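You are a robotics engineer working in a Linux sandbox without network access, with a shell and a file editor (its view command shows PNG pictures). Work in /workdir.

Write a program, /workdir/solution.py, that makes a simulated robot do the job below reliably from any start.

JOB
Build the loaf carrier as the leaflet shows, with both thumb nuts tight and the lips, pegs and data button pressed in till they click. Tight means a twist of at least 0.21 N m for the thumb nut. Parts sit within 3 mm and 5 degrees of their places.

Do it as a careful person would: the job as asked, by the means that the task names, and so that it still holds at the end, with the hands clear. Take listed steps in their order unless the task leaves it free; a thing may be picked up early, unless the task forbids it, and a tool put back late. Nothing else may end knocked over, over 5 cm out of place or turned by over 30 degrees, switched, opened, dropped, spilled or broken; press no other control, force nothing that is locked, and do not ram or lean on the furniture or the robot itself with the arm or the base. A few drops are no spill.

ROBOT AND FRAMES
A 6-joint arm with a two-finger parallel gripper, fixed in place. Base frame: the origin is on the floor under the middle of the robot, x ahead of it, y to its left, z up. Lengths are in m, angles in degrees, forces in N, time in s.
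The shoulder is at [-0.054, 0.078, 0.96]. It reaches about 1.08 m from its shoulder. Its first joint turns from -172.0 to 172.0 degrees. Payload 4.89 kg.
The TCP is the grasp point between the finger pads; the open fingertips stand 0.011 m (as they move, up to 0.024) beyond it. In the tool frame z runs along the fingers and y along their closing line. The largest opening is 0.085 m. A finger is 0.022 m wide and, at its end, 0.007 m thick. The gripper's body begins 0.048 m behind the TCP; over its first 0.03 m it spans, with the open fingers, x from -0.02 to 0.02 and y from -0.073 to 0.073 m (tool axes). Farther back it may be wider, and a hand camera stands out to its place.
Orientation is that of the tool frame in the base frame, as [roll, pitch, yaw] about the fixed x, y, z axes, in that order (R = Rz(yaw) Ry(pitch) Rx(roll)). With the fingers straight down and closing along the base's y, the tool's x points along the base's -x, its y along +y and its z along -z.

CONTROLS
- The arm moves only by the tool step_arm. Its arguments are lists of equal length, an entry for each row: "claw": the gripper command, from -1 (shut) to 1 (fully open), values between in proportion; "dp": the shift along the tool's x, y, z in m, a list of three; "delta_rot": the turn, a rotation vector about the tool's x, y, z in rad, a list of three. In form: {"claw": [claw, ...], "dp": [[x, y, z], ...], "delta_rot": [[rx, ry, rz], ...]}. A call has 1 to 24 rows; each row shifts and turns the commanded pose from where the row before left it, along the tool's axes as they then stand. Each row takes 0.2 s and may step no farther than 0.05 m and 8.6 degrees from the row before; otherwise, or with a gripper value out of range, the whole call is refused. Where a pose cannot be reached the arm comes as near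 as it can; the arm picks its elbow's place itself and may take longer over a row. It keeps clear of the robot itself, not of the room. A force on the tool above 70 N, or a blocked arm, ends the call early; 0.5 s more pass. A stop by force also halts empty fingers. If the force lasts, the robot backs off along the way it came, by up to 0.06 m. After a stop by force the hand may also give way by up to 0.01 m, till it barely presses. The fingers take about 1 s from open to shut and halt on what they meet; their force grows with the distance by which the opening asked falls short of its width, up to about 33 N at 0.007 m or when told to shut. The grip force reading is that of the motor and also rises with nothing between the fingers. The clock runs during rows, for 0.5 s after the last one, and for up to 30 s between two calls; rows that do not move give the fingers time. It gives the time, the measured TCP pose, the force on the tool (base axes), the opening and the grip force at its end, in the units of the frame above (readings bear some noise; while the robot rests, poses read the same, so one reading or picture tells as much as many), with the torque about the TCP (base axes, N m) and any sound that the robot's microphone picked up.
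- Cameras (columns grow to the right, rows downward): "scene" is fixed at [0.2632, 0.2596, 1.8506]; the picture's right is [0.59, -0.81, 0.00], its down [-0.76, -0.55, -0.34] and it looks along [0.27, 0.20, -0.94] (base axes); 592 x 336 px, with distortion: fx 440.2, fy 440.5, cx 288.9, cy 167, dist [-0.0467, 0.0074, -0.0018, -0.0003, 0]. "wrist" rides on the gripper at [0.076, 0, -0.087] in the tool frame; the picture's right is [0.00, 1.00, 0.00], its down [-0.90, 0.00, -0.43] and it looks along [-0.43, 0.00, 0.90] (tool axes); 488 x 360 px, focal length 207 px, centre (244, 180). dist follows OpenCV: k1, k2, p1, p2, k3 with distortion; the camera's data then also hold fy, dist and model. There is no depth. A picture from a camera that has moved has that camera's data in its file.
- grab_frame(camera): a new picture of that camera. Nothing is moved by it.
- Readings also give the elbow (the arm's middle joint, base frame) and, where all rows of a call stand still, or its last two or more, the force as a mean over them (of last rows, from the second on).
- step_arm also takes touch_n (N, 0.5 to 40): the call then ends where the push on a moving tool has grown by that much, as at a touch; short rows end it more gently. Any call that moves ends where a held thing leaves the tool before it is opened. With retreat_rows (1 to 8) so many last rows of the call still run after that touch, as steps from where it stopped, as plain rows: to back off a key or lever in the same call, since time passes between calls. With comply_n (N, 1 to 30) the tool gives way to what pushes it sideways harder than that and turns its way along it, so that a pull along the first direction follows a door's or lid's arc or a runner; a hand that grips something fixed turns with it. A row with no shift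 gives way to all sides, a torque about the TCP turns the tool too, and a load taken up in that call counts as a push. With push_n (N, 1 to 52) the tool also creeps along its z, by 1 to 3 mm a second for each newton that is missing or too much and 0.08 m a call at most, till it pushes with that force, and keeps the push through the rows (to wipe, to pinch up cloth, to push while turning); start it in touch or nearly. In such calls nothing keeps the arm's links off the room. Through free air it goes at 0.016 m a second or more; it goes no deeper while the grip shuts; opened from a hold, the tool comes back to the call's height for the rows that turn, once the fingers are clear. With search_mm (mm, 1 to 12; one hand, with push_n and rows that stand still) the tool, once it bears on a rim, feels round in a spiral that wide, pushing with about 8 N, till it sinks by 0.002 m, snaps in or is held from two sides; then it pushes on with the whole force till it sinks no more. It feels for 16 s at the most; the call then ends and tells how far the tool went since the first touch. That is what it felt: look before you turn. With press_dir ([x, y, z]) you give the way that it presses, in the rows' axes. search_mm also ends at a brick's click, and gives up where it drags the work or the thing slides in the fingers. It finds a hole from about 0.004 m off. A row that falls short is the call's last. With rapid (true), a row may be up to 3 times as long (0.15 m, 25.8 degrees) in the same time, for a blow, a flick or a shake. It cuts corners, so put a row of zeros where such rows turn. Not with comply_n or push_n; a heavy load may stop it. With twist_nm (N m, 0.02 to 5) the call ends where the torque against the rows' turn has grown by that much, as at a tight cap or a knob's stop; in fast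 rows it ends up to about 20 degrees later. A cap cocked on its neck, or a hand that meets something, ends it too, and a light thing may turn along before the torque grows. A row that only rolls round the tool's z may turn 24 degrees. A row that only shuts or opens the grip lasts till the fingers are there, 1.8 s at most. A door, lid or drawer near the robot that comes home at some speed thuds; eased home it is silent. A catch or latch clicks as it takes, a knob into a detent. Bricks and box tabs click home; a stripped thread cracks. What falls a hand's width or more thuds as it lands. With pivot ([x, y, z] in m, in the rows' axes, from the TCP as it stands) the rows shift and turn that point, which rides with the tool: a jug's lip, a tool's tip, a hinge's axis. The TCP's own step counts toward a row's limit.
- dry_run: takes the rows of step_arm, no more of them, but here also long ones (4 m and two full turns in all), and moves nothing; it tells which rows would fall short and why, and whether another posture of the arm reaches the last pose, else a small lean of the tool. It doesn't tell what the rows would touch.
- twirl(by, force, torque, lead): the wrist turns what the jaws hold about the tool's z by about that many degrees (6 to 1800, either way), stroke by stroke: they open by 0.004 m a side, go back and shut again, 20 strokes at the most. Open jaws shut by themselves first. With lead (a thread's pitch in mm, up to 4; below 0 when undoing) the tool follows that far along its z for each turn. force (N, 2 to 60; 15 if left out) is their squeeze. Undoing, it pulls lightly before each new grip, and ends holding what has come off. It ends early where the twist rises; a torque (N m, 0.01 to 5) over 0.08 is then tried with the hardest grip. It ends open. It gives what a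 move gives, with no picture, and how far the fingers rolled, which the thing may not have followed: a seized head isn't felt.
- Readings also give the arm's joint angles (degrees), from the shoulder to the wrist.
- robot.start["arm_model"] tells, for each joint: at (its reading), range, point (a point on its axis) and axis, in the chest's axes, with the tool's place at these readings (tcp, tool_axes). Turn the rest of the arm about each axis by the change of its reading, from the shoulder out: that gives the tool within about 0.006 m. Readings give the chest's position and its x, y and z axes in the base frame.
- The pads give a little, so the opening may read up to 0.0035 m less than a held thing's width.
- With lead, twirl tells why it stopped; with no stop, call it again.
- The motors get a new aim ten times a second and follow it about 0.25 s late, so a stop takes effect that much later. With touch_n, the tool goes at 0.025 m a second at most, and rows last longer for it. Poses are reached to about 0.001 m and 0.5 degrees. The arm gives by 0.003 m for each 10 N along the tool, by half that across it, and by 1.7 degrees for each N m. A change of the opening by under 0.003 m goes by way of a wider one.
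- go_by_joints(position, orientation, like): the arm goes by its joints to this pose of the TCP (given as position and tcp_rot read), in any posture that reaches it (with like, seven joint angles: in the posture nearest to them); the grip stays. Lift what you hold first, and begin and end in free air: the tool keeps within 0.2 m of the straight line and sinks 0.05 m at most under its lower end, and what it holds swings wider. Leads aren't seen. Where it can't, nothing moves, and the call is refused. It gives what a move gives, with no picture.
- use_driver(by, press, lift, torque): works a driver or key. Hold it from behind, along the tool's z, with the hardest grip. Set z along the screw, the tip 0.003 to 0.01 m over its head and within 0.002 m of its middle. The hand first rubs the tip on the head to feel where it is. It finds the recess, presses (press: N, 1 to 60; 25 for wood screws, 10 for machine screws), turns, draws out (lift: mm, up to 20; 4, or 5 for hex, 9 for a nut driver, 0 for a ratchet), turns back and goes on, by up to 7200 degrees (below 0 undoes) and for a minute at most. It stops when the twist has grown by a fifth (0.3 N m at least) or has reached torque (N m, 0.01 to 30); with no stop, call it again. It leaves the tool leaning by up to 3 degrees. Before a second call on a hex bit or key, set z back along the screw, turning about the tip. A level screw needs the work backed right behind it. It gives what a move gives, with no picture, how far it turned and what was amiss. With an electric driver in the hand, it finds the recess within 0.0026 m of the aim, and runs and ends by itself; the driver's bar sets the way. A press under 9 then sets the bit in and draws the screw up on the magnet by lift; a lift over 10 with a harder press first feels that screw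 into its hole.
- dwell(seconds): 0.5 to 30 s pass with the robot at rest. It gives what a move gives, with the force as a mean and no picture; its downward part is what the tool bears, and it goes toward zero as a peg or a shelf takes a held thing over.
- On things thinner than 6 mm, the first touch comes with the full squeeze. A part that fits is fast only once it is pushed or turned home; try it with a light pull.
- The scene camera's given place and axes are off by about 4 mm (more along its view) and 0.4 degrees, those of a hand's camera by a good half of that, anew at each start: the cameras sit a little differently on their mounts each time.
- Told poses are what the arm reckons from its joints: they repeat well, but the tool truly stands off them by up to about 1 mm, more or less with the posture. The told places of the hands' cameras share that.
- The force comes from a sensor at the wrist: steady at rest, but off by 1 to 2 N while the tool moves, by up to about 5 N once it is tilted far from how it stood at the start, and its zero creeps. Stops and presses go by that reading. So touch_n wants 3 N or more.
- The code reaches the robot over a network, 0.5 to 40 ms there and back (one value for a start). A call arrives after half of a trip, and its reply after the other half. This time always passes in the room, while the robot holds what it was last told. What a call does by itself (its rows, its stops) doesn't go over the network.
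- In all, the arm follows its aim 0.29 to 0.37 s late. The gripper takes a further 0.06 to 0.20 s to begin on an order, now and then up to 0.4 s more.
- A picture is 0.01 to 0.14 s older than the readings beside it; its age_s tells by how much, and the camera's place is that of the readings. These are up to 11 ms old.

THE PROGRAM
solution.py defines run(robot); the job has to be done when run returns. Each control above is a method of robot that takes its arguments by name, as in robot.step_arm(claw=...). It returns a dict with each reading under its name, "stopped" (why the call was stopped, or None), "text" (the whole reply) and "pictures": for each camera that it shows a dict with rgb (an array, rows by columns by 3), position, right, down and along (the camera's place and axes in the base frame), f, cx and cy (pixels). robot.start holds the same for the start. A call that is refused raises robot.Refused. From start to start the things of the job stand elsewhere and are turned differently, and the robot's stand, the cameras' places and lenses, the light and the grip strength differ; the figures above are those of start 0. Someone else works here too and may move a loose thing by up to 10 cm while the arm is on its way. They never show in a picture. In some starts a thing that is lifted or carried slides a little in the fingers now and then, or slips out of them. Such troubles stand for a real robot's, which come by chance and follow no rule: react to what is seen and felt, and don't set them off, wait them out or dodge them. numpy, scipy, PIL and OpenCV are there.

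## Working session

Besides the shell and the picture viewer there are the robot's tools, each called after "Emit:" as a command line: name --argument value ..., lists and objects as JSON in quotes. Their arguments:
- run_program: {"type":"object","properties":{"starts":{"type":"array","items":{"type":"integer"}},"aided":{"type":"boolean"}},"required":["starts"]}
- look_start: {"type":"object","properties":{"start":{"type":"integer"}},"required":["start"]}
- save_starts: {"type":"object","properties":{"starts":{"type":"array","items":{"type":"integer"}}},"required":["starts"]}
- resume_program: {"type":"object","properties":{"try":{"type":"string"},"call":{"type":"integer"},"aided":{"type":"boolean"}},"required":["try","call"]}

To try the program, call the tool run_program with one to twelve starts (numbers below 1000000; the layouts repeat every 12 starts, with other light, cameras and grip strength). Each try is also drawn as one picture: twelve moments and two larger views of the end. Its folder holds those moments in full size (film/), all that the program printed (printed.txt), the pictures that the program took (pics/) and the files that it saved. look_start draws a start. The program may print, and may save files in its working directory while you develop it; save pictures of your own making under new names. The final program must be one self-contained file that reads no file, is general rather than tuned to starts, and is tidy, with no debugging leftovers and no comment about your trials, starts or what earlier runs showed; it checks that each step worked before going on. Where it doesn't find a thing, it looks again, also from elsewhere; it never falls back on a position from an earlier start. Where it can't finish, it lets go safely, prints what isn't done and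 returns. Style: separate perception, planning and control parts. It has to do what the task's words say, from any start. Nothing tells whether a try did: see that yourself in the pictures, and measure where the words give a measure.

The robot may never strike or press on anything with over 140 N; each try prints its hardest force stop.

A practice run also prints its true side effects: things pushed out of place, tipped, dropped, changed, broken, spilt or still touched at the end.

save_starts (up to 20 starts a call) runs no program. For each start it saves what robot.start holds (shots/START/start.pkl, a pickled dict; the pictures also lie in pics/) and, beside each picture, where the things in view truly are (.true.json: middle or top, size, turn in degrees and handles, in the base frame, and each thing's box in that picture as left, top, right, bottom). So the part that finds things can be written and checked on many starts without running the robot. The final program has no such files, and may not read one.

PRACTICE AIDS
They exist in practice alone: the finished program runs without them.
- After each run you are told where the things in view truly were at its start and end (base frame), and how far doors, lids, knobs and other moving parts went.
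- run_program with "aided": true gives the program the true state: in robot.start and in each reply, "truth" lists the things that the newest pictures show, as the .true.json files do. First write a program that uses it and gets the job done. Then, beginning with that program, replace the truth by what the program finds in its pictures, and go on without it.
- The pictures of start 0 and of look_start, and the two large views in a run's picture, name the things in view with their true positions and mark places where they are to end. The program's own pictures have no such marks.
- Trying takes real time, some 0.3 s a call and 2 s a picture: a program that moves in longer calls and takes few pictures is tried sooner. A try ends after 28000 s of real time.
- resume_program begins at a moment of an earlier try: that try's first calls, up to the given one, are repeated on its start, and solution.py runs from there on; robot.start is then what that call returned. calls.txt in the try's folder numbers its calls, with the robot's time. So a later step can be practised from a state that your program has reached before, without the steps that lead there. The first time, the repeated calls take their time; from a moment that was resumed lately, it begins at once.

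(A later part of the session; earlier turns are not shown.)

```bash
cd /workdir; ls; wc -l src/*; cat build.sh; cat src/00_head.py src/10_geometry.py
```

```text
ba.py
build.sh
build0.sh
core.py
dev.py
dims.py
dv.py
e1.py
e2.py
e3.py
e4.py
e5.py
e6.py
exp.py
kin.py
lab.py
labbuild.sh
lib0.py
m9.npy
mosaic.py
oracle.txt
pfit.py
pics
rect.py
runs
shots
small.py
solution.py
src
start0
t1.py
t10.py
t11.py
t12.py
t2.py
t3.py
t4.py
t5.py
t6.py
t7.py
t8.py
t9.py
v
x9.npy
   13 src/00_head.py
  267 src/10_geometry.py
  224 src/20_parts.py
  308 src/30_fit.py
  351 src/40_find.py
  210 src/45_scene.py
  205 src/50_reach.py
  216 src/60_grasps.py
  179 src/65_strategy.py
   96 src/70_arm.py
 2069 total
#!/bin/sh
cd /workdir
cat src/[0-8]*.py > core.py
cat src/[0-8]*.py ${1:-src/90_run.py} > solution.py
"""Builds the loaf carrier."""

import copy
import itertools
from collections import namedtuple
from functools import cached_property, lru_cache

import cv2
import numpy as np
from scipy import ndimage
from scipy.spatial import cKDTree
from scipy.spatial.transform import Rotation

# ======================================================================
# Geometry: frames and solids
# ======================================================================

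X, Y, Z = np.eye(3)


def unit(v):
    v = np.asarray(v, float)
    return v / np.maximum(np.linalg.norm(v, axis=-1, keepdims=True), 1e-12)


def turn(axis, degrees):
    return Rotation.from_rotvec(unit(axis) * np.radians(degrees)).as_matrix()


def pose(p=(0, 0, 0), R=None):
    T = np.eye(4)
    T[:3, 3] = p
    if R is not None:
        T[:3, :3] = R
    return T


def inverse(T):
    return pose(-T[:3, :3].T @ T[:3, 3], T[:3, :3].T)


def apply(T, points):
    return np.asarray(points, float) @ T[:3, :3].T + T[:3, 3]


def shifted(T, by):
    return pose(T[:3, 3] + by, T[:3, :3])


def turned(T, axis, degrees, about=None):
    """T turned about an axis through a point (its own origin by default)."""
    about = T[:3, 3] if about is None else np.asarray(about, float)
    R = turn(axis, degrees)
    return pose(about + R @ (T[:3, 3] - about), R @ T[:3, :3])


def angle_between(a, b):
    return float(np.degrees(np.arccos(np.clip(unit(a) @ unit(b), -1, 1))))


def rotation_between(a, b):
    """The smallest rotation that takes direction a to direction b."""
    axis = np.cross(unit(a), unit(b))
    if np.linalg.norm(axis) < 1e-9:
        axis = np.cross(a, X if abs(unit(a)[0]) < 0.9 else Z)
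    return turn(axis, angle_between(a, b))


def gap(A, B):
    """Distance (m) and angle (degrees) between two poses."""
    angle = Rotation.from_matrix(A[:3, :3].T @ B[:3, :3]).magnitude()
    return float(np.linalg.norm(A[:3, 3] - B[:3, 3])), float(np.degrees(angle))


def blend(A, B, s):
    spin = Rotation.from_matrix(A[:3, :3].T @ B[:3, :3]).as_rotvec()
    return pose(A[:3, 3] + s * (B[:3, 3] - A[:3, 3]),
                A[:3, :3] @ Rotation.from_rotvec(s * spin).as_matrix())


def heading(v):
    return float(np.degrees(np.arctan2(v[1], v[0])))


def tilt(T):
    return angle_between(T[:3, 2], Z)


def wrap(degrees, period=360.0):
    return (degrees + period / 2) % period - period / 2


class Solids:
    """A set of boxes and upright cylinders, each in a frame of its own."""

    def __init__(self, frames=(), halves=(), rounds=()):
        self.frames = np.array(frames, float).reshape(-1, 4, 4)
        self.halves = np.array(halves, float).reshape(-1, 3)
        self.rounds = np.array(rounds, bool).reshape(-1)

    def __len__(self):
        return len(self.rounds)

    @staticmethod
    def join(sets):
        sets = list(sets) or [Solids()]
        return Solids(np.concatenate([s.frames for s in sets]),
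                      np.concatenate([s.halves for s in sets]),
                      np.concatenate([s.rounds for s in sets]))

    def moved(self, T):
        return Solids(T @ self.frames, self.halves, self.rounds)

    def grown(self, by):
        return Solids(self.frames, np.maximum(self.halves + by, 1e-5), self.rounds)

    def subset(self, keep):
        return Solids(self.frames[keep], self.halves[keep], self.rounds[keep])

    def near(self, point, radius):
        return self.subset(self.distances([point])[:, 0] < radius)

    def _local(self, points):
        offsets = np.asarray(points, float)[None] - self.frames[:, None, :3, 3]
        return offsets @ self.frames[:, :3, :3]

    def distances(self, points):
        """Signed distance from each solid (rows) to each point (columns)."""
        q = np.abs(self._local(points))
        d = q - self.halves[:, None]
        r = self.rounds
        d[r, :, 0] = np.hypot(q[r, :, 0], q[r, :, 1]) - self.halves[r, None, 0]
        d[r, :, 1] = -1.0
        outside = np.maximum(d, 0)
        return np.sqrt(np.einsum('spk,spk->sp', outside, outside)) + np.minimum(d.max(axis=2), 0)

    def distance(self, points):
        if not len(self):
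            return np.full(len(points), 1.0)
        return self.distances(points).min(axis=0)

    def hide(self, eye, points):
        """Tells for each point whether a solid lies between it and the eye."""
        if not len(self) or not len(points):
            return np.zeros(len(points), bool)
        o = self._local([eye])
        d = self._local(points) - o
        d[np.abs(d) < 1e-12] = 1e-12
        h = self.halves[:, None]
        a, b = (-h - o) / d, (h - o) / d
        enter, leave = np.minimum(a, b), np.maximum(a, b)
        r = self.rounds
        qa = (d[r, :, :2] ** 2).sum(axis=2)
        qb = (d[r, :, :2] * o[r, :, :2]).sum(axis=2)
        qc = (o[r, :, :2] ** 2).sum(axis=2) - h[r, :, 0] ** 2
        disc = qb ** 2 - qa * qc
        root = np.sqrt(np.maximum(disc, 0))
        enter[r, :, 0] = np.where(disc > 0, (-qb - root) / qa, 2.0)
        leave[r, :, 0] = (-qb + root) / qa
        enter, leave = enter.max(axis=2), leave.min(axis=2)
        return ((enter < leave) & (enter < 1) & (leave > 0)).any(axis=0)

    def skin(self, spacing):
        """Points spread over the surfaces."""
        out = []
        for T, h, is_round in zip(self.frames, self.halves, self.rounds):
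            ticks = [np.linspace(-e, e, int(np.ceil(2 * e / spacing)) + 1) for e in h]
            grid = np.stack(np.meshgrid(*ticks, indexing='ij'), -1).reshape(-1, 3)
            grid = grid[(np.abs(np.abs(grid) - h) < 1e-9).any(axis=1)]
            if is_round:
                reach = np.abs(grid[:, :2]).max(axis=1, keepdims=True)
                grid[:, :2] = unit(grid[:, :2]) * reach
            out.append(apply(T, grid))
        return np.concatenate(out)


class Shape:
    """A rigid part: solids for contact and occlusion, edges for fitting it to pictures."""

    SPACING = 0.003

    def __init__(self):
        self.solids = Solids()
        self.points = np.zeros((0, 3))
        self.tangents = np.zeros((0, 3))
        self.inward = np.zeros((0, 3))      # on a hole's rim: the way into the hole
        self.tubes = []

    def _edges(self, points, tangents, inward=0.0):
        self.points = np.vstack([self.points, points])
        self.tangents = np.vstack([self.tangents, np.broadcast_to(tangents, points.shape)])
        self.inward = np.vstack([self.inward, np.broadcast_to(inward, points.shape)])
        return self

    def solid(self, T, half, is_round=False):
        self.solids = Solids.join([self.solids, Solids([T], [half], [is_round])])
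        return self

    def block(self, low, high):
        low, high = np.array(low, float), np.array(high, float)
        return self.solid(pose((low + high) / 2), np.abs(high - low) / 2)

    def line(self, a, b, spacing=None):
        a, b = np.array(a, float), np.array(b, float)
        n = max(2, int(round(np.linalg.norm(b - a) / (spacing or self.SPACING))))
        s = (np.arange(n) + 1.0) / (n + 1)
        return self._edges(a + s[:, None] * (b - a), unit(b - a))

    def loop(self, corners, spacing=None):
        for a, b in zip(corners, np.roll(corners, -1, axis=0)):
            self.line(a, b, spacing)
        return self

    def prism(self, corners, depth, spacing=None):
        corners = np.array(corners, float)
        self.loop(corners, spacing).loop(corners + depth, spacing)
        for c in corners:
            self.line(c, c + depth, spacing)
        return self

    def box(self, low, high, spacing=None):
        (a, b, c), (d, e, f) = low, high
        self.prism([(a, b, c), (d, b, c), (d, e, c), (a, e, c)], (0, 0, f - c), spacing)
        return self.block(low, high)

    def circle(self, x, y, z, r, hole=False):
        n = int(np.clip(2 * np.pi * r / 0.002, 14, 40))
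        a = (np.arange(n) + 0.5) * 2 * np.pi / n
        out = np.stack([np.cos(a), np.sin(a), 0 * a], 1)
        return self._edges((x, y, z) + r * out, np.cross(Z, out), -out if hole else 0.0)

    def hole(self, x, y, z, r):
        return self.circle(x, y, z, r, hole=True)

    def cylinder(self, x, y, z0, z1, r, rims=(True, True)):
        for z, shown in zip((z0, z1), rims):
            if shown:
                self.circle(x, y, z, r)
        self.tubes.append((x, y, z0, z1, r))
        return self.solid(pose((x, y, (z0 + z1) / 2)), (r, r, (z1 - z0) / 2), True)

    def add(self, other, T):
        """Takes in another shape that stands upright at T."""
        self.solids = Solids.join([self.solids, other.solids.moved(T)])
        self.tubes += [(*apply(T, (x, y, z0)), z1 + T[2, 3], r) for x, y, z0, z1, r in other.tubes]
        R = T[:3, :3].T
        return self._edges(apply(T, other.points), other.tangents @ R, other.inward @ R)

    @cached_property
    def skin(self):
        return self.solids.skin(0.005)

    @cached_property
    def middle(self):
        return np.mean(self.extent(np.eye(3)), axis=0)

    def extent(self, R):
        """The lowest and highest coordinates of the shape, turned by R."""
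        points = self.skin @ R.T
        return points.min(axis=0), points.max(axis=0)

    def outline(self, eye):
        """Edge points, tangents and hole directions as seen from an eye in the part's frame."""
        points, tangents, inward = [self.points], [self.tangents], [self.inward]
        for x, y, z0, z1, r in self.tubes:
            away = eye[:2] - (x, y)
            far = np.linalg.norm(away)
            if far < 1.5 * r:
                continue
            n = max(2, int(round((z1 - z0) / self.SPACING)))
            heights = z0 + (z1 - z0) * (np.arange(n) + 1.0) / (n + 1)
            for side in (-1, 1):
                a = np.arctan2(away[1], away[0]) + side * np.arccos(r / far)
                points.append(np.stack([np.full(n, x + r * np.cos(a)),
                                        np.full(n, y + r * np.sin(a)), heights], 1))
                tangents.append(np.tile(Z, (n, 1)))
                inward.append(np.zeros((n, 3)))
        return np.vstack(points), np.vstack(tangents), np.vstack(inward)
```

```bash
cd /workdir; cat src/20_parts.py
```

```text
# ======================================================================
# Parts: their shapes and their places on the carrier floor
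# ======================================================================
# The floor's frame lies in the middle of its top face, x toward the fence, z up.

BENCH_Z = 0.74
PLATE = 0.016                       # thickness of the floor and of the racks
REST_HEIGHT = 0.012
FENCE_X, LIP_X, SLOT_X, DOWEL_X = 0.046, -0.057, -0.004, -0.044
END_Y, SLOT_Y, LIP_Y, PIN_Y = 0.196, 0.064, 0.128, 0.034
ROD_YS = (0.16, 0.096, 0.032, -0.032, -0.096, -0.16)
RAIL_Z, RAIL_TOP, TIE_TOP = 0.116, 0.124, 0.141
PIN_HEIGHT, DOWEL_HEIGHT, TIP_LENGTH, STUB = 0.011, 0.016, 0.011, 0.007
NUT_BOSS, NUT_HEIGHT = 0.007, 0.019


def floor_shape():
    s = Shape().box((-0.066, -0.204, -PLATE), (0.066, 0.204, 0), 0.006)
    for y in ROD_YS:
        s.hole(FENCE_X, y, 0, 0.0042)
    for side in (-1, 1):
        s.loop([(SLOT_X + a * 0.0254, side * SLOT_Y + b * 0.0054, 0)
                for a, b in ((-1, -1), (1, -1), (1, 1), (-1, 1))])
        s.cylinder(FENCE_X, side * END_Y, 0, TIE_TOP, 0.004, rims=(False, True))
        s.cylinder(DOWEL_X, side * END_Y, 0, DOWEL_HEIGHT, 0.003, rims=(False, True))
        for y in (-LIP_Y, 0, LIP_Y):
            s.cylinder(LIP_X, y + side * PIN_Y, 0, PIN_HEIGHT, 0.0025, rims=(False, False))
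    return s


def lip_shape():
    s = Shape().box((-0.007, -0.048, 0), (0.007, 0.048, 0.016))
    for y, z in itertools.product((-PIN_Y, PIN_Y), (0, 0.016)):
        s.hole(0, y, z, 0.0027)
    return s


def divider_shape():
    half = [(0.025, -0.011), (0.025, 0), (0.04, 0), (0.04, 0.062), (0.028, 0.074)]
    corners = half + [(-x, z) for x, z in reversed(half)]
    s = Shape().prism([(x, -0.005, z) for x, z in corners], (0, 0.01, 0))
    s.block((-0.04, -0.005, 0), (0.04, 0.005, 0.062))
    s.block((-0.028, -0.005, -0.0), (0.028, 0.005, 0.074))
    s.block((-0.025, -0.005, -0.011), (0.025, 0.005, 0.001))
    for side in (-1, 1):
        s.solid(pose((side * 0.028, 0, 0.062), turn(Y, 45)), (0.00848, 0.005, 0.00848))
    return s


def end_plate_shape():
    corners = [(-0.066, 0), (0.066, 0), (0.066, 0.116), (-0.022, 0.116), (-0.022, 0.076),
               (-0.066, 0.076)]
    s = Shape().prism([(x, -0.008, z) for x, z in corners], (0, 0.016, 0))
    s.block((-0.066, -0.008, 0), (0.066, 0.008, 0.076))
    s.block((-0.022, -0.008, 0), (0.066, 0.008, 0.116))
    for z in (0, 0.116):
        s.hole(FENCE_X, 0, z, 0.0044)
    for z in (0, 0.076):
        s.hole(DOWEL_X, 0, z, 0.0034)
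    return s


def rod_shape():
    s = Shape().cylinder(0, 0, 0, RAIL_Z, 0.006)
    s.cylinder(0, 0, RAIL_Z - 0.001, RAIL_Z + 0.006, 0.004, rims=(False, False))
    s.cylinder(0, 0, -0.006, 0.001, 0.004, rims=(False, False))
    for z in (-TIP_LENGTH, RAIL_Z + TIP_LENGTH):
        s.circle(0, 0, z, 0.0022)
    return s.solid(pose((0, 0, RAIL_Z / 2)), (0.0022, 0.0022, RAIL_Z / 2 + TIP_LENGTH), True)


def rail_shape():
    s = Shape().box((-0.02, -0.204, 0), (0.02, 0.204, 0.008), 0.006)
    holes = [(y, 0.00465) for y in ROD_YS + (-END_Y, END_Y)]
    for y, r in holes + [(-SLOT_Y, 0.00415), (SLOT_Y, 0.00415), (0, 0.00565)]:
        s.hole(0, y, 0.008, r)
    return s


def nut_shape():
    s = Shape().cylinder(0, 0, NUT_BOSS, NUT_HEIGHT, 0.0158)
    s.cylinder(0, 0, 0, NUT_BOSS + 0.001, 0.008, rims=(True, False))
    return s.hole(0, 0, NUT_HEIGHT, 0.0039).hole(0, 0, 0, 0.0039)


def peg_shape():
    s = Shape().cylinder(0, 0, -STUB, 0.001, 0.003, rims=(False, False))
    s.cylinder(0, 0, 0, 0.004, 0.01).cylinder(0, 0, 0.003, 0.015, 0.0064, rims=(False, False))
    s.cylinder(0, 0, 0.014, 0.025, 0.01).circle(0, 0, 0.028, 0.007)
    return s.solid(pose((0, 0, 0.0265)), (0.007, 0.007, 0.0015), True)


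def button_shape():
    s = Shape().cylinder(0, 0, -STUB, 0.001, 0.0045, rims=(False, False))
    s.cylinder(0, 0, 0, 0.0143, 0.012).circle(0, 0, 0.016, 0.0105)
    return s.solid(pose((0, 0, 0.015)), (0.0105, 0.0105, 0.001), True)


def plate_rack_shape():
    return Shape().box((-0.152, -0.075, -PLATE), (0.152, 0.075, 0), 0.006)


def rod_rack_shape():
    s = Shape().box((-0.13, -0.082, -PLATE), (0.13, 0.082, 0), 0.006)
    return s.hole(-0.03, -0.058, 0, 0.0042).hole(-0.03, 0, 0, 0.0057).hole(-0.03, 0.058, 0, 0.0042)


def rest_shape():
    s = Shape().block((-0.006, -0.125, -0.012), (0.006, 0.125, -0.004))
    for y in (-0.128, 0.128):
        s.box((-0.031, y - 0.005, -0.012), (0.031, y + 0.005, 0))
    return s


def leaflet_shape():
    """The leaflet leans back on a stand; the frame lies in the middle of its lower edge."""
    lean = turn(Y, 30)
    s = Shape().loop([lean @ (0, y, z) for y, z in
                      ((-0.21, 0), (0.21, 0), (0.21, 0.297), (-0.21, 0.297))], 0.01)
    s.solid(pose(lean @ (0.003, 0, 0.1485), lean), (0.003, 0.21, 0.1485))
    return s.block((0.008, -0.21, 0), (0.16, 0.21, 0.005))


SHAPES = {'floor': floor_shape(), 'lip': lip_shape(), 'divider': divider_shape(),
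          'end plate': end_plate_shape(), 'rod': rod_shape(), 'rail': rail_shape(),
          'nut': nut_shape(), 'peg': peg_shape(), 'button': button_shape(),
          'plate rack': plate_rack_shape(), 'rod rack': rod_rack_shape(),
          'rest': rest_shape(), 'leaflet': leaflet_shape()}

BENCH = Shape().block((-1, -2, BENCH_Z - 0.5), (2, 2, BENCH_Z)).solids

STOCK = {'plate rack': [(kind, (x, y, z)) for kind, x, z in
                        (('divider', -0.096, 0), ('end plate', 0.074, -0.012)) for y in (-0.04, 0.04)],
         'rod rack': [('rod', (x, y, 0)) for x in (0.045, 0.105) for y in (-0.058, 0, 0.058)]}
SLOTS = {'plate rack': STOCK['plate rack'],
         'rod rack': STOCK['rod rack'] + [('peg', (-0.03, -0.058, 0)), ('peg', (-0.03, 0.058, 0)),
                                          ('button', (-0.03, 0, 0))]}

PLACES = {'lip': [(LIP_X, y, 0) for y in (LIP_Y, 0, -LIP_Y)],
          'divider': [(SLOT_X, y, 0) for y in (SLOT_Y, -SLOT_Y)],
          'end plate': [(0, y, 0) for y in (END_Y, -END_Y)],
          'rod': [(FENCE_X, y, 0) for y in ROD_YS],
          'rail': [(FENCE_X, 0, RAIL_Z)],
          'nut': [(FENCE_X, y, RAIL_TOP) for y in (END_Y, -END_Y)],
          'button': [(FENCE_X, 0, RAIL_TOP)],
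          'peg': [(FENCE_X, y, RAIL_TOP) for y in (SLOT_Y, -SLOT_Y)]}

# The height above its place at which a part first meets what it goes into or over.
ENTRY = {'lip': PIN_HEIGHT, 'divider': 0.011, 'end plate': TIE_TOP, 'rod': TIP_LENGTH,
         'rail': TIE_TOP - RAIL_Z, 'nut': TIE_TOP - RAIL_TOP, 'peg': STUB, 'button': STUB}

STUBBY = ('nut', 'peg', 'button')
ROUND = ('rod',) + STUBBY
SNAPS = ('lip', 'peg', 'button')

# The ways in which a part can rest, as the upward direction in its own frame. They are
# ranked by the number of quarter turns in the hand that it takes to set the part upright.
RESTS = {'lip': [(Z, 0), (Y, 1), (-Y, 1), (X, 2)],
         'divider': [(Z, 0), (Y, 1)],
         'end plate': [(Z, 0), (-X, 1), (Y, 2), (-Y, 2)],
         'rod': [(X, 1)],
         'rail': [(Z, 0)],
         'nut': [(Z, 0), (X, 1), (-X, 1), (-Z, 2)],
         'peg': [(Z, 0), (X, 1), (-X, 1), (-Z, 2)],
         'button': [(Z, 0), (X, 1), (-X, 1), (-Z, 2)]}


def resting(kind, up, point, yaw=0.0, level=BENCH_Z):
    """The pose of a part that rests on a level, with its middle over a point."""
    shape, R = SHAPES[kind], turn(Z, yaw) @ rotation_between(up, Z)
    middle = R @ shape.middle
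    return pose((point[0] - middle[0], point[1] - middle[1], level - shape.extent(R)[0][2]), R)


# ---- the hand, in the tool frame --------------------------------------

FULL_OPENING = 0.085
CAMERA_AT = np.array([0.076, 0, -0.087])


def fingertip_z(opening):
    """How far the fingertips stand beyond the TCP; the linkage swings them on an arc."""
    return 0.011 + np.sqrt(0.0575 ** 2 - (opening / 2 - 0.0057) ** 2) - 0.044


def _bar(shape, a, b, half_x, half_thickness):
    """A flat link between two (y, z) points."""
    a, b = np.array((0, *a)), np.array((0, *b))
    along = unit(b - a)
    shape.solid(pose((a + b) / 2, np.stack([X, np.cross(along, X), along], 1)),
                (half_x, half_thickness, np.linalg.norm(b - a) / 2))


@lru_cache(maxsize=64)
def finger_solids(opening):
    s, tip, y = Shape(), fingertip_z(opening), opening / 2
    shut = 1 - opening / FULL_OPENING
    crank = (0.063 - 0.005 * shut ** 2, -0.088 + 0.024 * shut)
    for k in (-1, 1):
        s.block((-0.011, k * y, tip - 0.0375), (0.011, k * (y + 0.0075), tip))
        s.block((-0.008, k * (y + 0.004), tip - 0.045), (0.008, k * (y + 0.0135), tip - 0.007))
        s.block((-0.014, k * (y + 0.002), tip - 0.055), (0.014, k * (y + 0.031), tip - 0.04))
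        _bar(s, (k * 0.013, -0.077), (k * (y + 0.008), tip - 0.044), 0.02, 0.007)
        _bar(s, (k * crank[0], crank[1] - 0.004), (k * (y + 0.025), tip - 0.045), 0.014, 0.007)
        _bar(s, (k * 0.03, -0.083), (k * crank[0], crank[1]), 0.014, 0.008)
    return s.solids


def palm_solids():
    s = Shape().solid(pose((0, 0, -0.125)), (0.038, 0.038, 0.03), True)
    s.block((-0.031, -0.042, -0.1), (0.031, 0.042, -0.07))
    s.block((-0.02, -0.028, -0.075), (0.02, 0.028, -0.047))
    return s.solids


def camera_solids():
    R = turn(Y, -25.5)
    s = Shape().solid(pose((0.0825, 0, -0.1), R), (0.015, 0.022, 0.015))
    return s.solid(pose((0.058, 0, -0.114), R), (0.025, 0.012, 0.005)).solids


PALM, CAMERA_BODY = palm_solids(), camera_solids()
```

```bash
cd /workdir; cat src/30_fit.py
```

```text
# ======================================================================
# Perception, part 1: pictures and the fitting of shapes to them
# ======================================================================

class Thing:
    """A thing in the room. While it is held, `grip` is its pose in the tool frame."""

    def __init__(self, kind, T, shape=None):
        self.kind, self.T, self.shape = kind, T, shape or SHAPES[kind]
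        self.grip = None
        self.place = None           # its pose on the floor, once it is mounted
        self.fast = False           # clicked in or screwed tight, if it needs to be
        self.match = 0.0            # how well the pictures agreed with it the last time
        self.failed = set()         # the holds that have not worked on it where it lies

    @property
    def p(self):
        return self.T[:3, 3]

    @property
    def middle(self):
        return apply(self.T, self.shape.middle)

    def pose_in(self, view):
        return self.T if self.grip is None else view.tool @ self.grip

    def solids(self, view=None):
        return self.shape.solids.moved(self.T if view is None else self.pose_in(view))


class Mount:
    """How the hand's camera truly sits, relative to its told pose."""

    def __init__(self):
        self.error = np.eye(4)


class View:
    """One picture of the hand's camera with the tool's pose and opening."""

    def __init__(self, picture, tool, opening, mount):
        axes = np.stack([picture[k] for k in ('right', 'down', 'along')], 1)
        self.told = pose(picture['position'], Rotation.from_matrix(axes).as_matrix())
        self.tool, self.opening, self.mount = tool, round(float(opening), 4), mount
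        self.f, self.centre = picture['f'], np.array([picture['cx'], picture['cy']]) - PIXEL_ORIGIN
        self.rgb = np.ascontiguousarray(picture['rgb'][:, :, :3])
        self.size = np.array(self.rgb.shape[1::-1])
        self._slopes = self._hand = self.colours = None

    @property
    def camera(self):
        return self.told @ self.mount.error

    @property
    def eye(self):
        return self.camera[:3, 3]

    def project(self, points):
        """Pixel coordinates and depth."""
        q = apply(inverse(self.camera), points)
        depth = np.maximum(q[..., 2], 1e-3)
        return self.centre + self.f * q[..., :2] / depth[..., None], q[..., 2]

    def rays(self, pixels):
        xy = (np.asarray(pixels, float) - self.centre) / self.f
        return np.concatenate([xy, np.ones_like(xy[..., :1])], -1) @ self.camera[:3, :3].T

    def on_level(self, pixels, z):
        d = self.rays(pixels)
        return self.eye + d * ((z - self.eye[2]) / np.minimum(d[..., 2], -1e-3))[..., None]

    def inside(self, pixels, depth, border=4):
        return (depth > 0.02) & ((pixels > border) & (pixels < self.size - 1 - border)).all(axis=-1)

    def hand(self):
        """The hand's solids in the base frame."""
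        return Solids.join([finger_solids(self.opening), PALM]).moved(self.tool)

    def hand_mask(self):
        """The pixels that the hand covers, with a rim."""
        if self._hand is None:
            self._hand = self.cover(self.hand().grown(0.002))
        return self._hand

    def cover(self, solids):
        """The pixels that some solids cover."""
        mask = np.zeros(self.rgb.shape[:2], np.uint8)
        a = np.arange(12) * np.pi / 6
        ring = np.stack([np.cos(a), np.sin(a)], 1)
        drum = np.array([(x, y, z) for x, y in ring for z in (-1, 1)])
        cube = np.array(list(itertools.product((-1, 1), repeat=3)))
        to_camera = inverse(self.camera)
        for T, half, is_round in zip(solids.frames, solids.halves, solids.rounds):
            q = apply(to_camera @ T, half * (drum if is_round else cube))
            front, behind = q[q[:, 2] > 0.01], q[q[:, 2] <= 0.01, None]
            if len(front):
                cut = front + (behind - front) * (front[:, 2:] - 0.01) / (front - behind)[..., 2:]
                q = np.vstack([front, cut.reshape(-1, 3)])
                pixels = self.centre + self.f * q[:, :2] / q[:, 2:]
                cv2.fillConvexPoly(mask, cv2.convexHull(np.round(pixels * 4).astype(np.int32)), 1,
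                                   shift=2)
        return mask > 0

    def slopes(self, pixels, normals):
        """The colour's slope across and along edges with the given normals."""
        if self._slopes is None:
            image = self.rgb.astype(np.float32)
            self._slopes = [ndimage.gaussian_filter(image, (0.8, 0.8, 0), order=order)
                            for order in ((0, 1, 0), (1, 0, 0))]
        gx, gy = (sample(g, pixels, cv2.INTER_CUBIC) for g in self._slopes)
        nx, ny = normals[..., :1], normals[..., 1:]
        return gx * nx + gy * ny, gy * nx - gx * ny


PIXEL_ORIGIN = 0.5


def sample(image, pixels, method=cv2.INTER_LINEAR):
    shape = pixels.shape[:-1]
    flat = pixels.reshape(-1, 2).astype(np.float32)
    count = len(flat)
    flat = np.concatenate([flat, np.zeros((-count % 256 or (0 if count else 256), 2), np.float32)])
    out = cv2.remap(image, flat.reshape(-1, 256, 2), None, method)
    return out.reshape((-1,) + image.shape[2:])[:count].reshape(shape + image.shape[2:])


class Edges:
    """The edge points of one thing that one view should show."""

    def __init__(self, thing, view, others):
        self.thing, self.view = thing, view
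        T, eye = thing.pose_in(view), view.eye
        local, tangents, inward = thing.shape.outline(apply(inverse(T), eye))
        points = apply(T, local)
        pixels, depth = view.project(points)
        keep = np.flatnonzero(view.inside(pixels, depth))
        if len(keep):
            nearer = points[keep] + 0.0012 * unit(eye - points[keep])
            blockers = [thing.solids(view).grown(-0.0002)]
            blockers += [o.solids(view).grown(0.0003) for o in others if o is not thing]
            blockers.append(view.hand().grown(0.0012))
            keep = keep[~Solids.join(blockers).hide(eye, nearer)]
        points, pixels = points[keep], pixels[keep]
        along = view.project(points + 1e-4 * tangents[keep] @ T[:3, :3].T)[0] - pixels
        self.normals = unit(along)[:, ::-1] * (1, -1)
        into = view.project(points + 1e-4 * inward[keep] @ T[:3, :3].T)[0] - pixels
        self.dark_side = np.sign((into * self.normals).sum(axis=1)) * inward[keep].any(axis=1)
        self.local = local[keep]
        self.weight = self._distinctness(pixels)

    def _distinctness(self, pixels):
        """Edges with a parallel one close beside them blur together and count little."""
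        weight = np.ones(len(pixels))
        if len(pixels) > 1:
            i, j = cKDTree(pixels).query_pairs(5.0, output_type='ndarray').T
            across = np.abs(((pixels[i] - pixels[j]) * self.normals[i]).sum(axis=1))
            parallel = np.abs((self.normals[i] * self.normals[j]).sum(axis=1)) > 0.97
            close = parallel & (across > 0.5) & (across < 2.8)
            close &= (self.dark_side[i] == 0) | (self.dark_side[j] == 0)
            weight[i[close]] = weight[j[close]] = 0.15
        return weight

    def __len__(self):
        return len(self.local)

    def strength(self, pixels):
        """Edge strength at pixels (..., point, 2), zero where the edge runs another way."""
        across, along = self.view.slopes(pixels, self.normals)
        size = np.sqrt((across ** 2).mean(axis=-1))
        wrong = self.dark_side * across.mean(axis=-1) > 0
        return np.where(wrong | (np.sqrt((along ** 2).mean(axis=-1)) > 0.9 * size), 0, size)

    def scores(self, poses):
        """For each pose of the thing, how many of the points lie on edges of the picture."""
        points = self.local @ poses[:, :3, :3].transpose(0, 2, 1) + poses[:, None, :3, 3]
        s = self.strength(self.view.project(points)[0])
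        return (np.maximum(s - 0.8, 0) / (s + 2.5)) @ self.weight

    def match(self, radius):
        """Looks along each normal for the picture's edge."""
        pixels = self.view.project(apply(self.thing.pose_in(self.view), self.local))[0]
        steps = np.arange(-radius - 0.5, radius + 0.51, 0.5)
        s = self.strength(pixels + steps[:, None, None] * self.normals)
        peak = (s[1:-1] >= s[:-2]) & (s[1:-1] > s[2:]) & (s[1:-1] > 1.5)
        merit = peak * np.sqrt(s[1:-1]) * np.exp(-(steps[1:-1, None] / radius) ** 2)
        k, n = merit.argmax(axis=0) + 1, np.arange(len(self))
        a, b, c = s[k - 1, n], s[k, n], s[k + 1, n]
        offset = steps[k] + 0.25 * np.clip((a - c) / np.minimum(a - 2 * b + c, -1e-6), -1, 1)
        self.target = pixels + offset[:, None] * self.normals
        self.found = merit.max(axis=0) > 0
        self.trust = self.found * self.weight * np.minimum(b / 8, 1) ** 2
        self.offset = offset

    def equations(self):
        """Residuals (pixels) and their slopes by the thing's pose and by the camera's."""
        view, T = self.view, self.thing.pose_in(self.view)
        points = apply(T, self.local)
        q = apply(inverse(view.camera), points)
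        xy = q[:, :2] / q[:, 2:]
        residual = ((view.centre + view.f * xy - self.target) * self.normals).sum(axis=1)
        d = np.column_stack([self.normals, -(self.normals * xy).sum(axis=1)]) * view.f / q[:, 2:]
        d_local = d @ view.camera[:3, :3].T @ T[:3, :3]
        return (residual, np.hstack([d_local, np.cross(self.local, d_local)]),
                -np.hstack([d, np.cross(q, d)]))


def nudged(T, step):
    return T @ pose(step[:3], Rotation.from_rotvec(step[3:]).as_matrix())


def difference(T0, T):
    D = inverse(T0) @ T
    return np.r_[D[:3, 3], Rotation.from_matrix(D[:3, :3]).as_rotvec()]


def freedom(shift, angle, axes=None, pivot=(0, 0, 0)):
    """Prior information on a pose: how far (m, degrees) it may move along and about
    some axes through a pivot, both given in the thing's own frame."""
    sigma = np.r_[np.broadcast_to(shift, 3), np.radians(np.broadcast_to(angle, 3))]
    A = np.eye(3) if axes is None else np.asarray(axes).T
    to_axes = np.block([[A, -A @ np.cross(np.eye(3), pivot)], [np.zeros((3, 3)), A]])
    scaled = to_axes / np.maximum(sigma, 1e-6)[:, None]
    return scaled.T @ scaled


def on_bench(thing, shift=0.02, spin=20.0, rise=0.0, tilt=0.0):
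    """Prior for a thing that can slide and spin on a level surface."""
    return freedom((shift, shift, rise), (tilt, tilt, spin), axes=thing.T[:3, :3].T,
                   pivot=apply(inverse(thing.T), thing.middle))


EDGE_NOISE = 0.8        # pixels; generous, as neighbouring points err alike


def fit(priors, views, others=(), radii=(5, 3, 2, 1.5), mount=None):
    """Moves the things in `priors` till their edges lie on those in the views.
    With `mount` the camera's seat is fitted too."""
    things = list(priors)
    slot = {t: slice(6 * i, 6 * i + 6) for i, t in enumerate(things)}
    n = 6 * len(things) + 6
    seat = slice(n - 6, n)
    state = lambda t: t.T if t.grip is None else t.grip
    first = {t: state(t) for t in things}
    everything = list(dict.fromkeys([*others, *things]))
    for round_, radius in enumerate(radii):
        if round_ % 2 == 0:
            edges = [Edges(t, v, everything) for v in views for t in things]
            edges = [e for e in edges if len(e)]
        for e in edges:
            e.match(radius)
        for _ in range(3):
            H, g = np.zeros((n, n)), np.zeros(n)
            for t in things:
                H[slot[t], slot[t]] = priors[t]
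                g[slot[t]] = priors[t] @ difference(first[t], state(t))
            H[seat, seat] = freedom(0.003, 0.4) if mount else np.eye(6)
            if mount:
                g[seat] = H[seat, seat] @ difference(np.eye(4), mount.error)
            for e in edges:
                residual, by_thing, by_camera = e.equations()
                w = e.trust / (1 + (residual / (0.3 * radius)) ** 2) / EDGE_NOISE ** 2
                J = np.hstack([by_thing, by_camera * bool(mount)])
                index = np.r_[slot[e.thing], seat]
                H[np.ix_(index, index)] += J.T @ (w[:, None] * J)
                g[index] += J.T @ (w * residual)
            step = -np.linalg.solve(H, g)
            for t in things:
                if t.grip is None:
                    t.T = nudged(t.T, step[slot[t]])
                else:
                    t.grip = nudged(t.grip, step[slot[t]])
            if mount:
                mount.error = nudged(mount.error, step[seat])


def grid(*spans):
    """All combinations of offsets, from (reach, step) for each of the six coordinates."""
    ticks = [np.arange(-round(reach / step), round(reach / step) + 1) * step if reach else [0.0]
             for reach, step in spans]
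    return np.array(list(itertools.product(*ticks)))


def motions(offsets, pivot):
    """Rigid motions about a pivot, from rows of shifts (m) and rotation vectors (degrees)."""
    M = np.tile(np.eye(4), (len(offsets), 1, 1))
    M[:, :3, :3] = Rotation.from_rotvec(np.radians(offsets[:, 3:])).as_matrix()
    M[:, :3, 3] = pivot + offsets[:, :3] - M[:, :3, :3] @ pivot
    return M


def sweep(thing, views, others, moves, penalty=0.0):
    """Tries all the moves on a thing (in the tool frame if it is held) and keeps the best."""
    total, count = np.zeros(len(moves)), 0.0
    for view in views:
        edges = Edges(thing, view, others)
        if len(edges):
            poses = moves @ thing.T if thing.grip is None else view.tool @ moves @ thing.grip
            total += np.concatenate([edges.scores(part) for part in
                                     np.array_split(poses, len(poses) * len(edges) // 200000 + 1)])
            count += edges.weight.sum()
    best = np.argmax(total - penalty)
    if thing.grip is None:
        thing.T = moves[best] @ thing.T
    else:
        thing.grip = moves[best] @ thing.grip
    return total[best] / max(count, 1.0)
```

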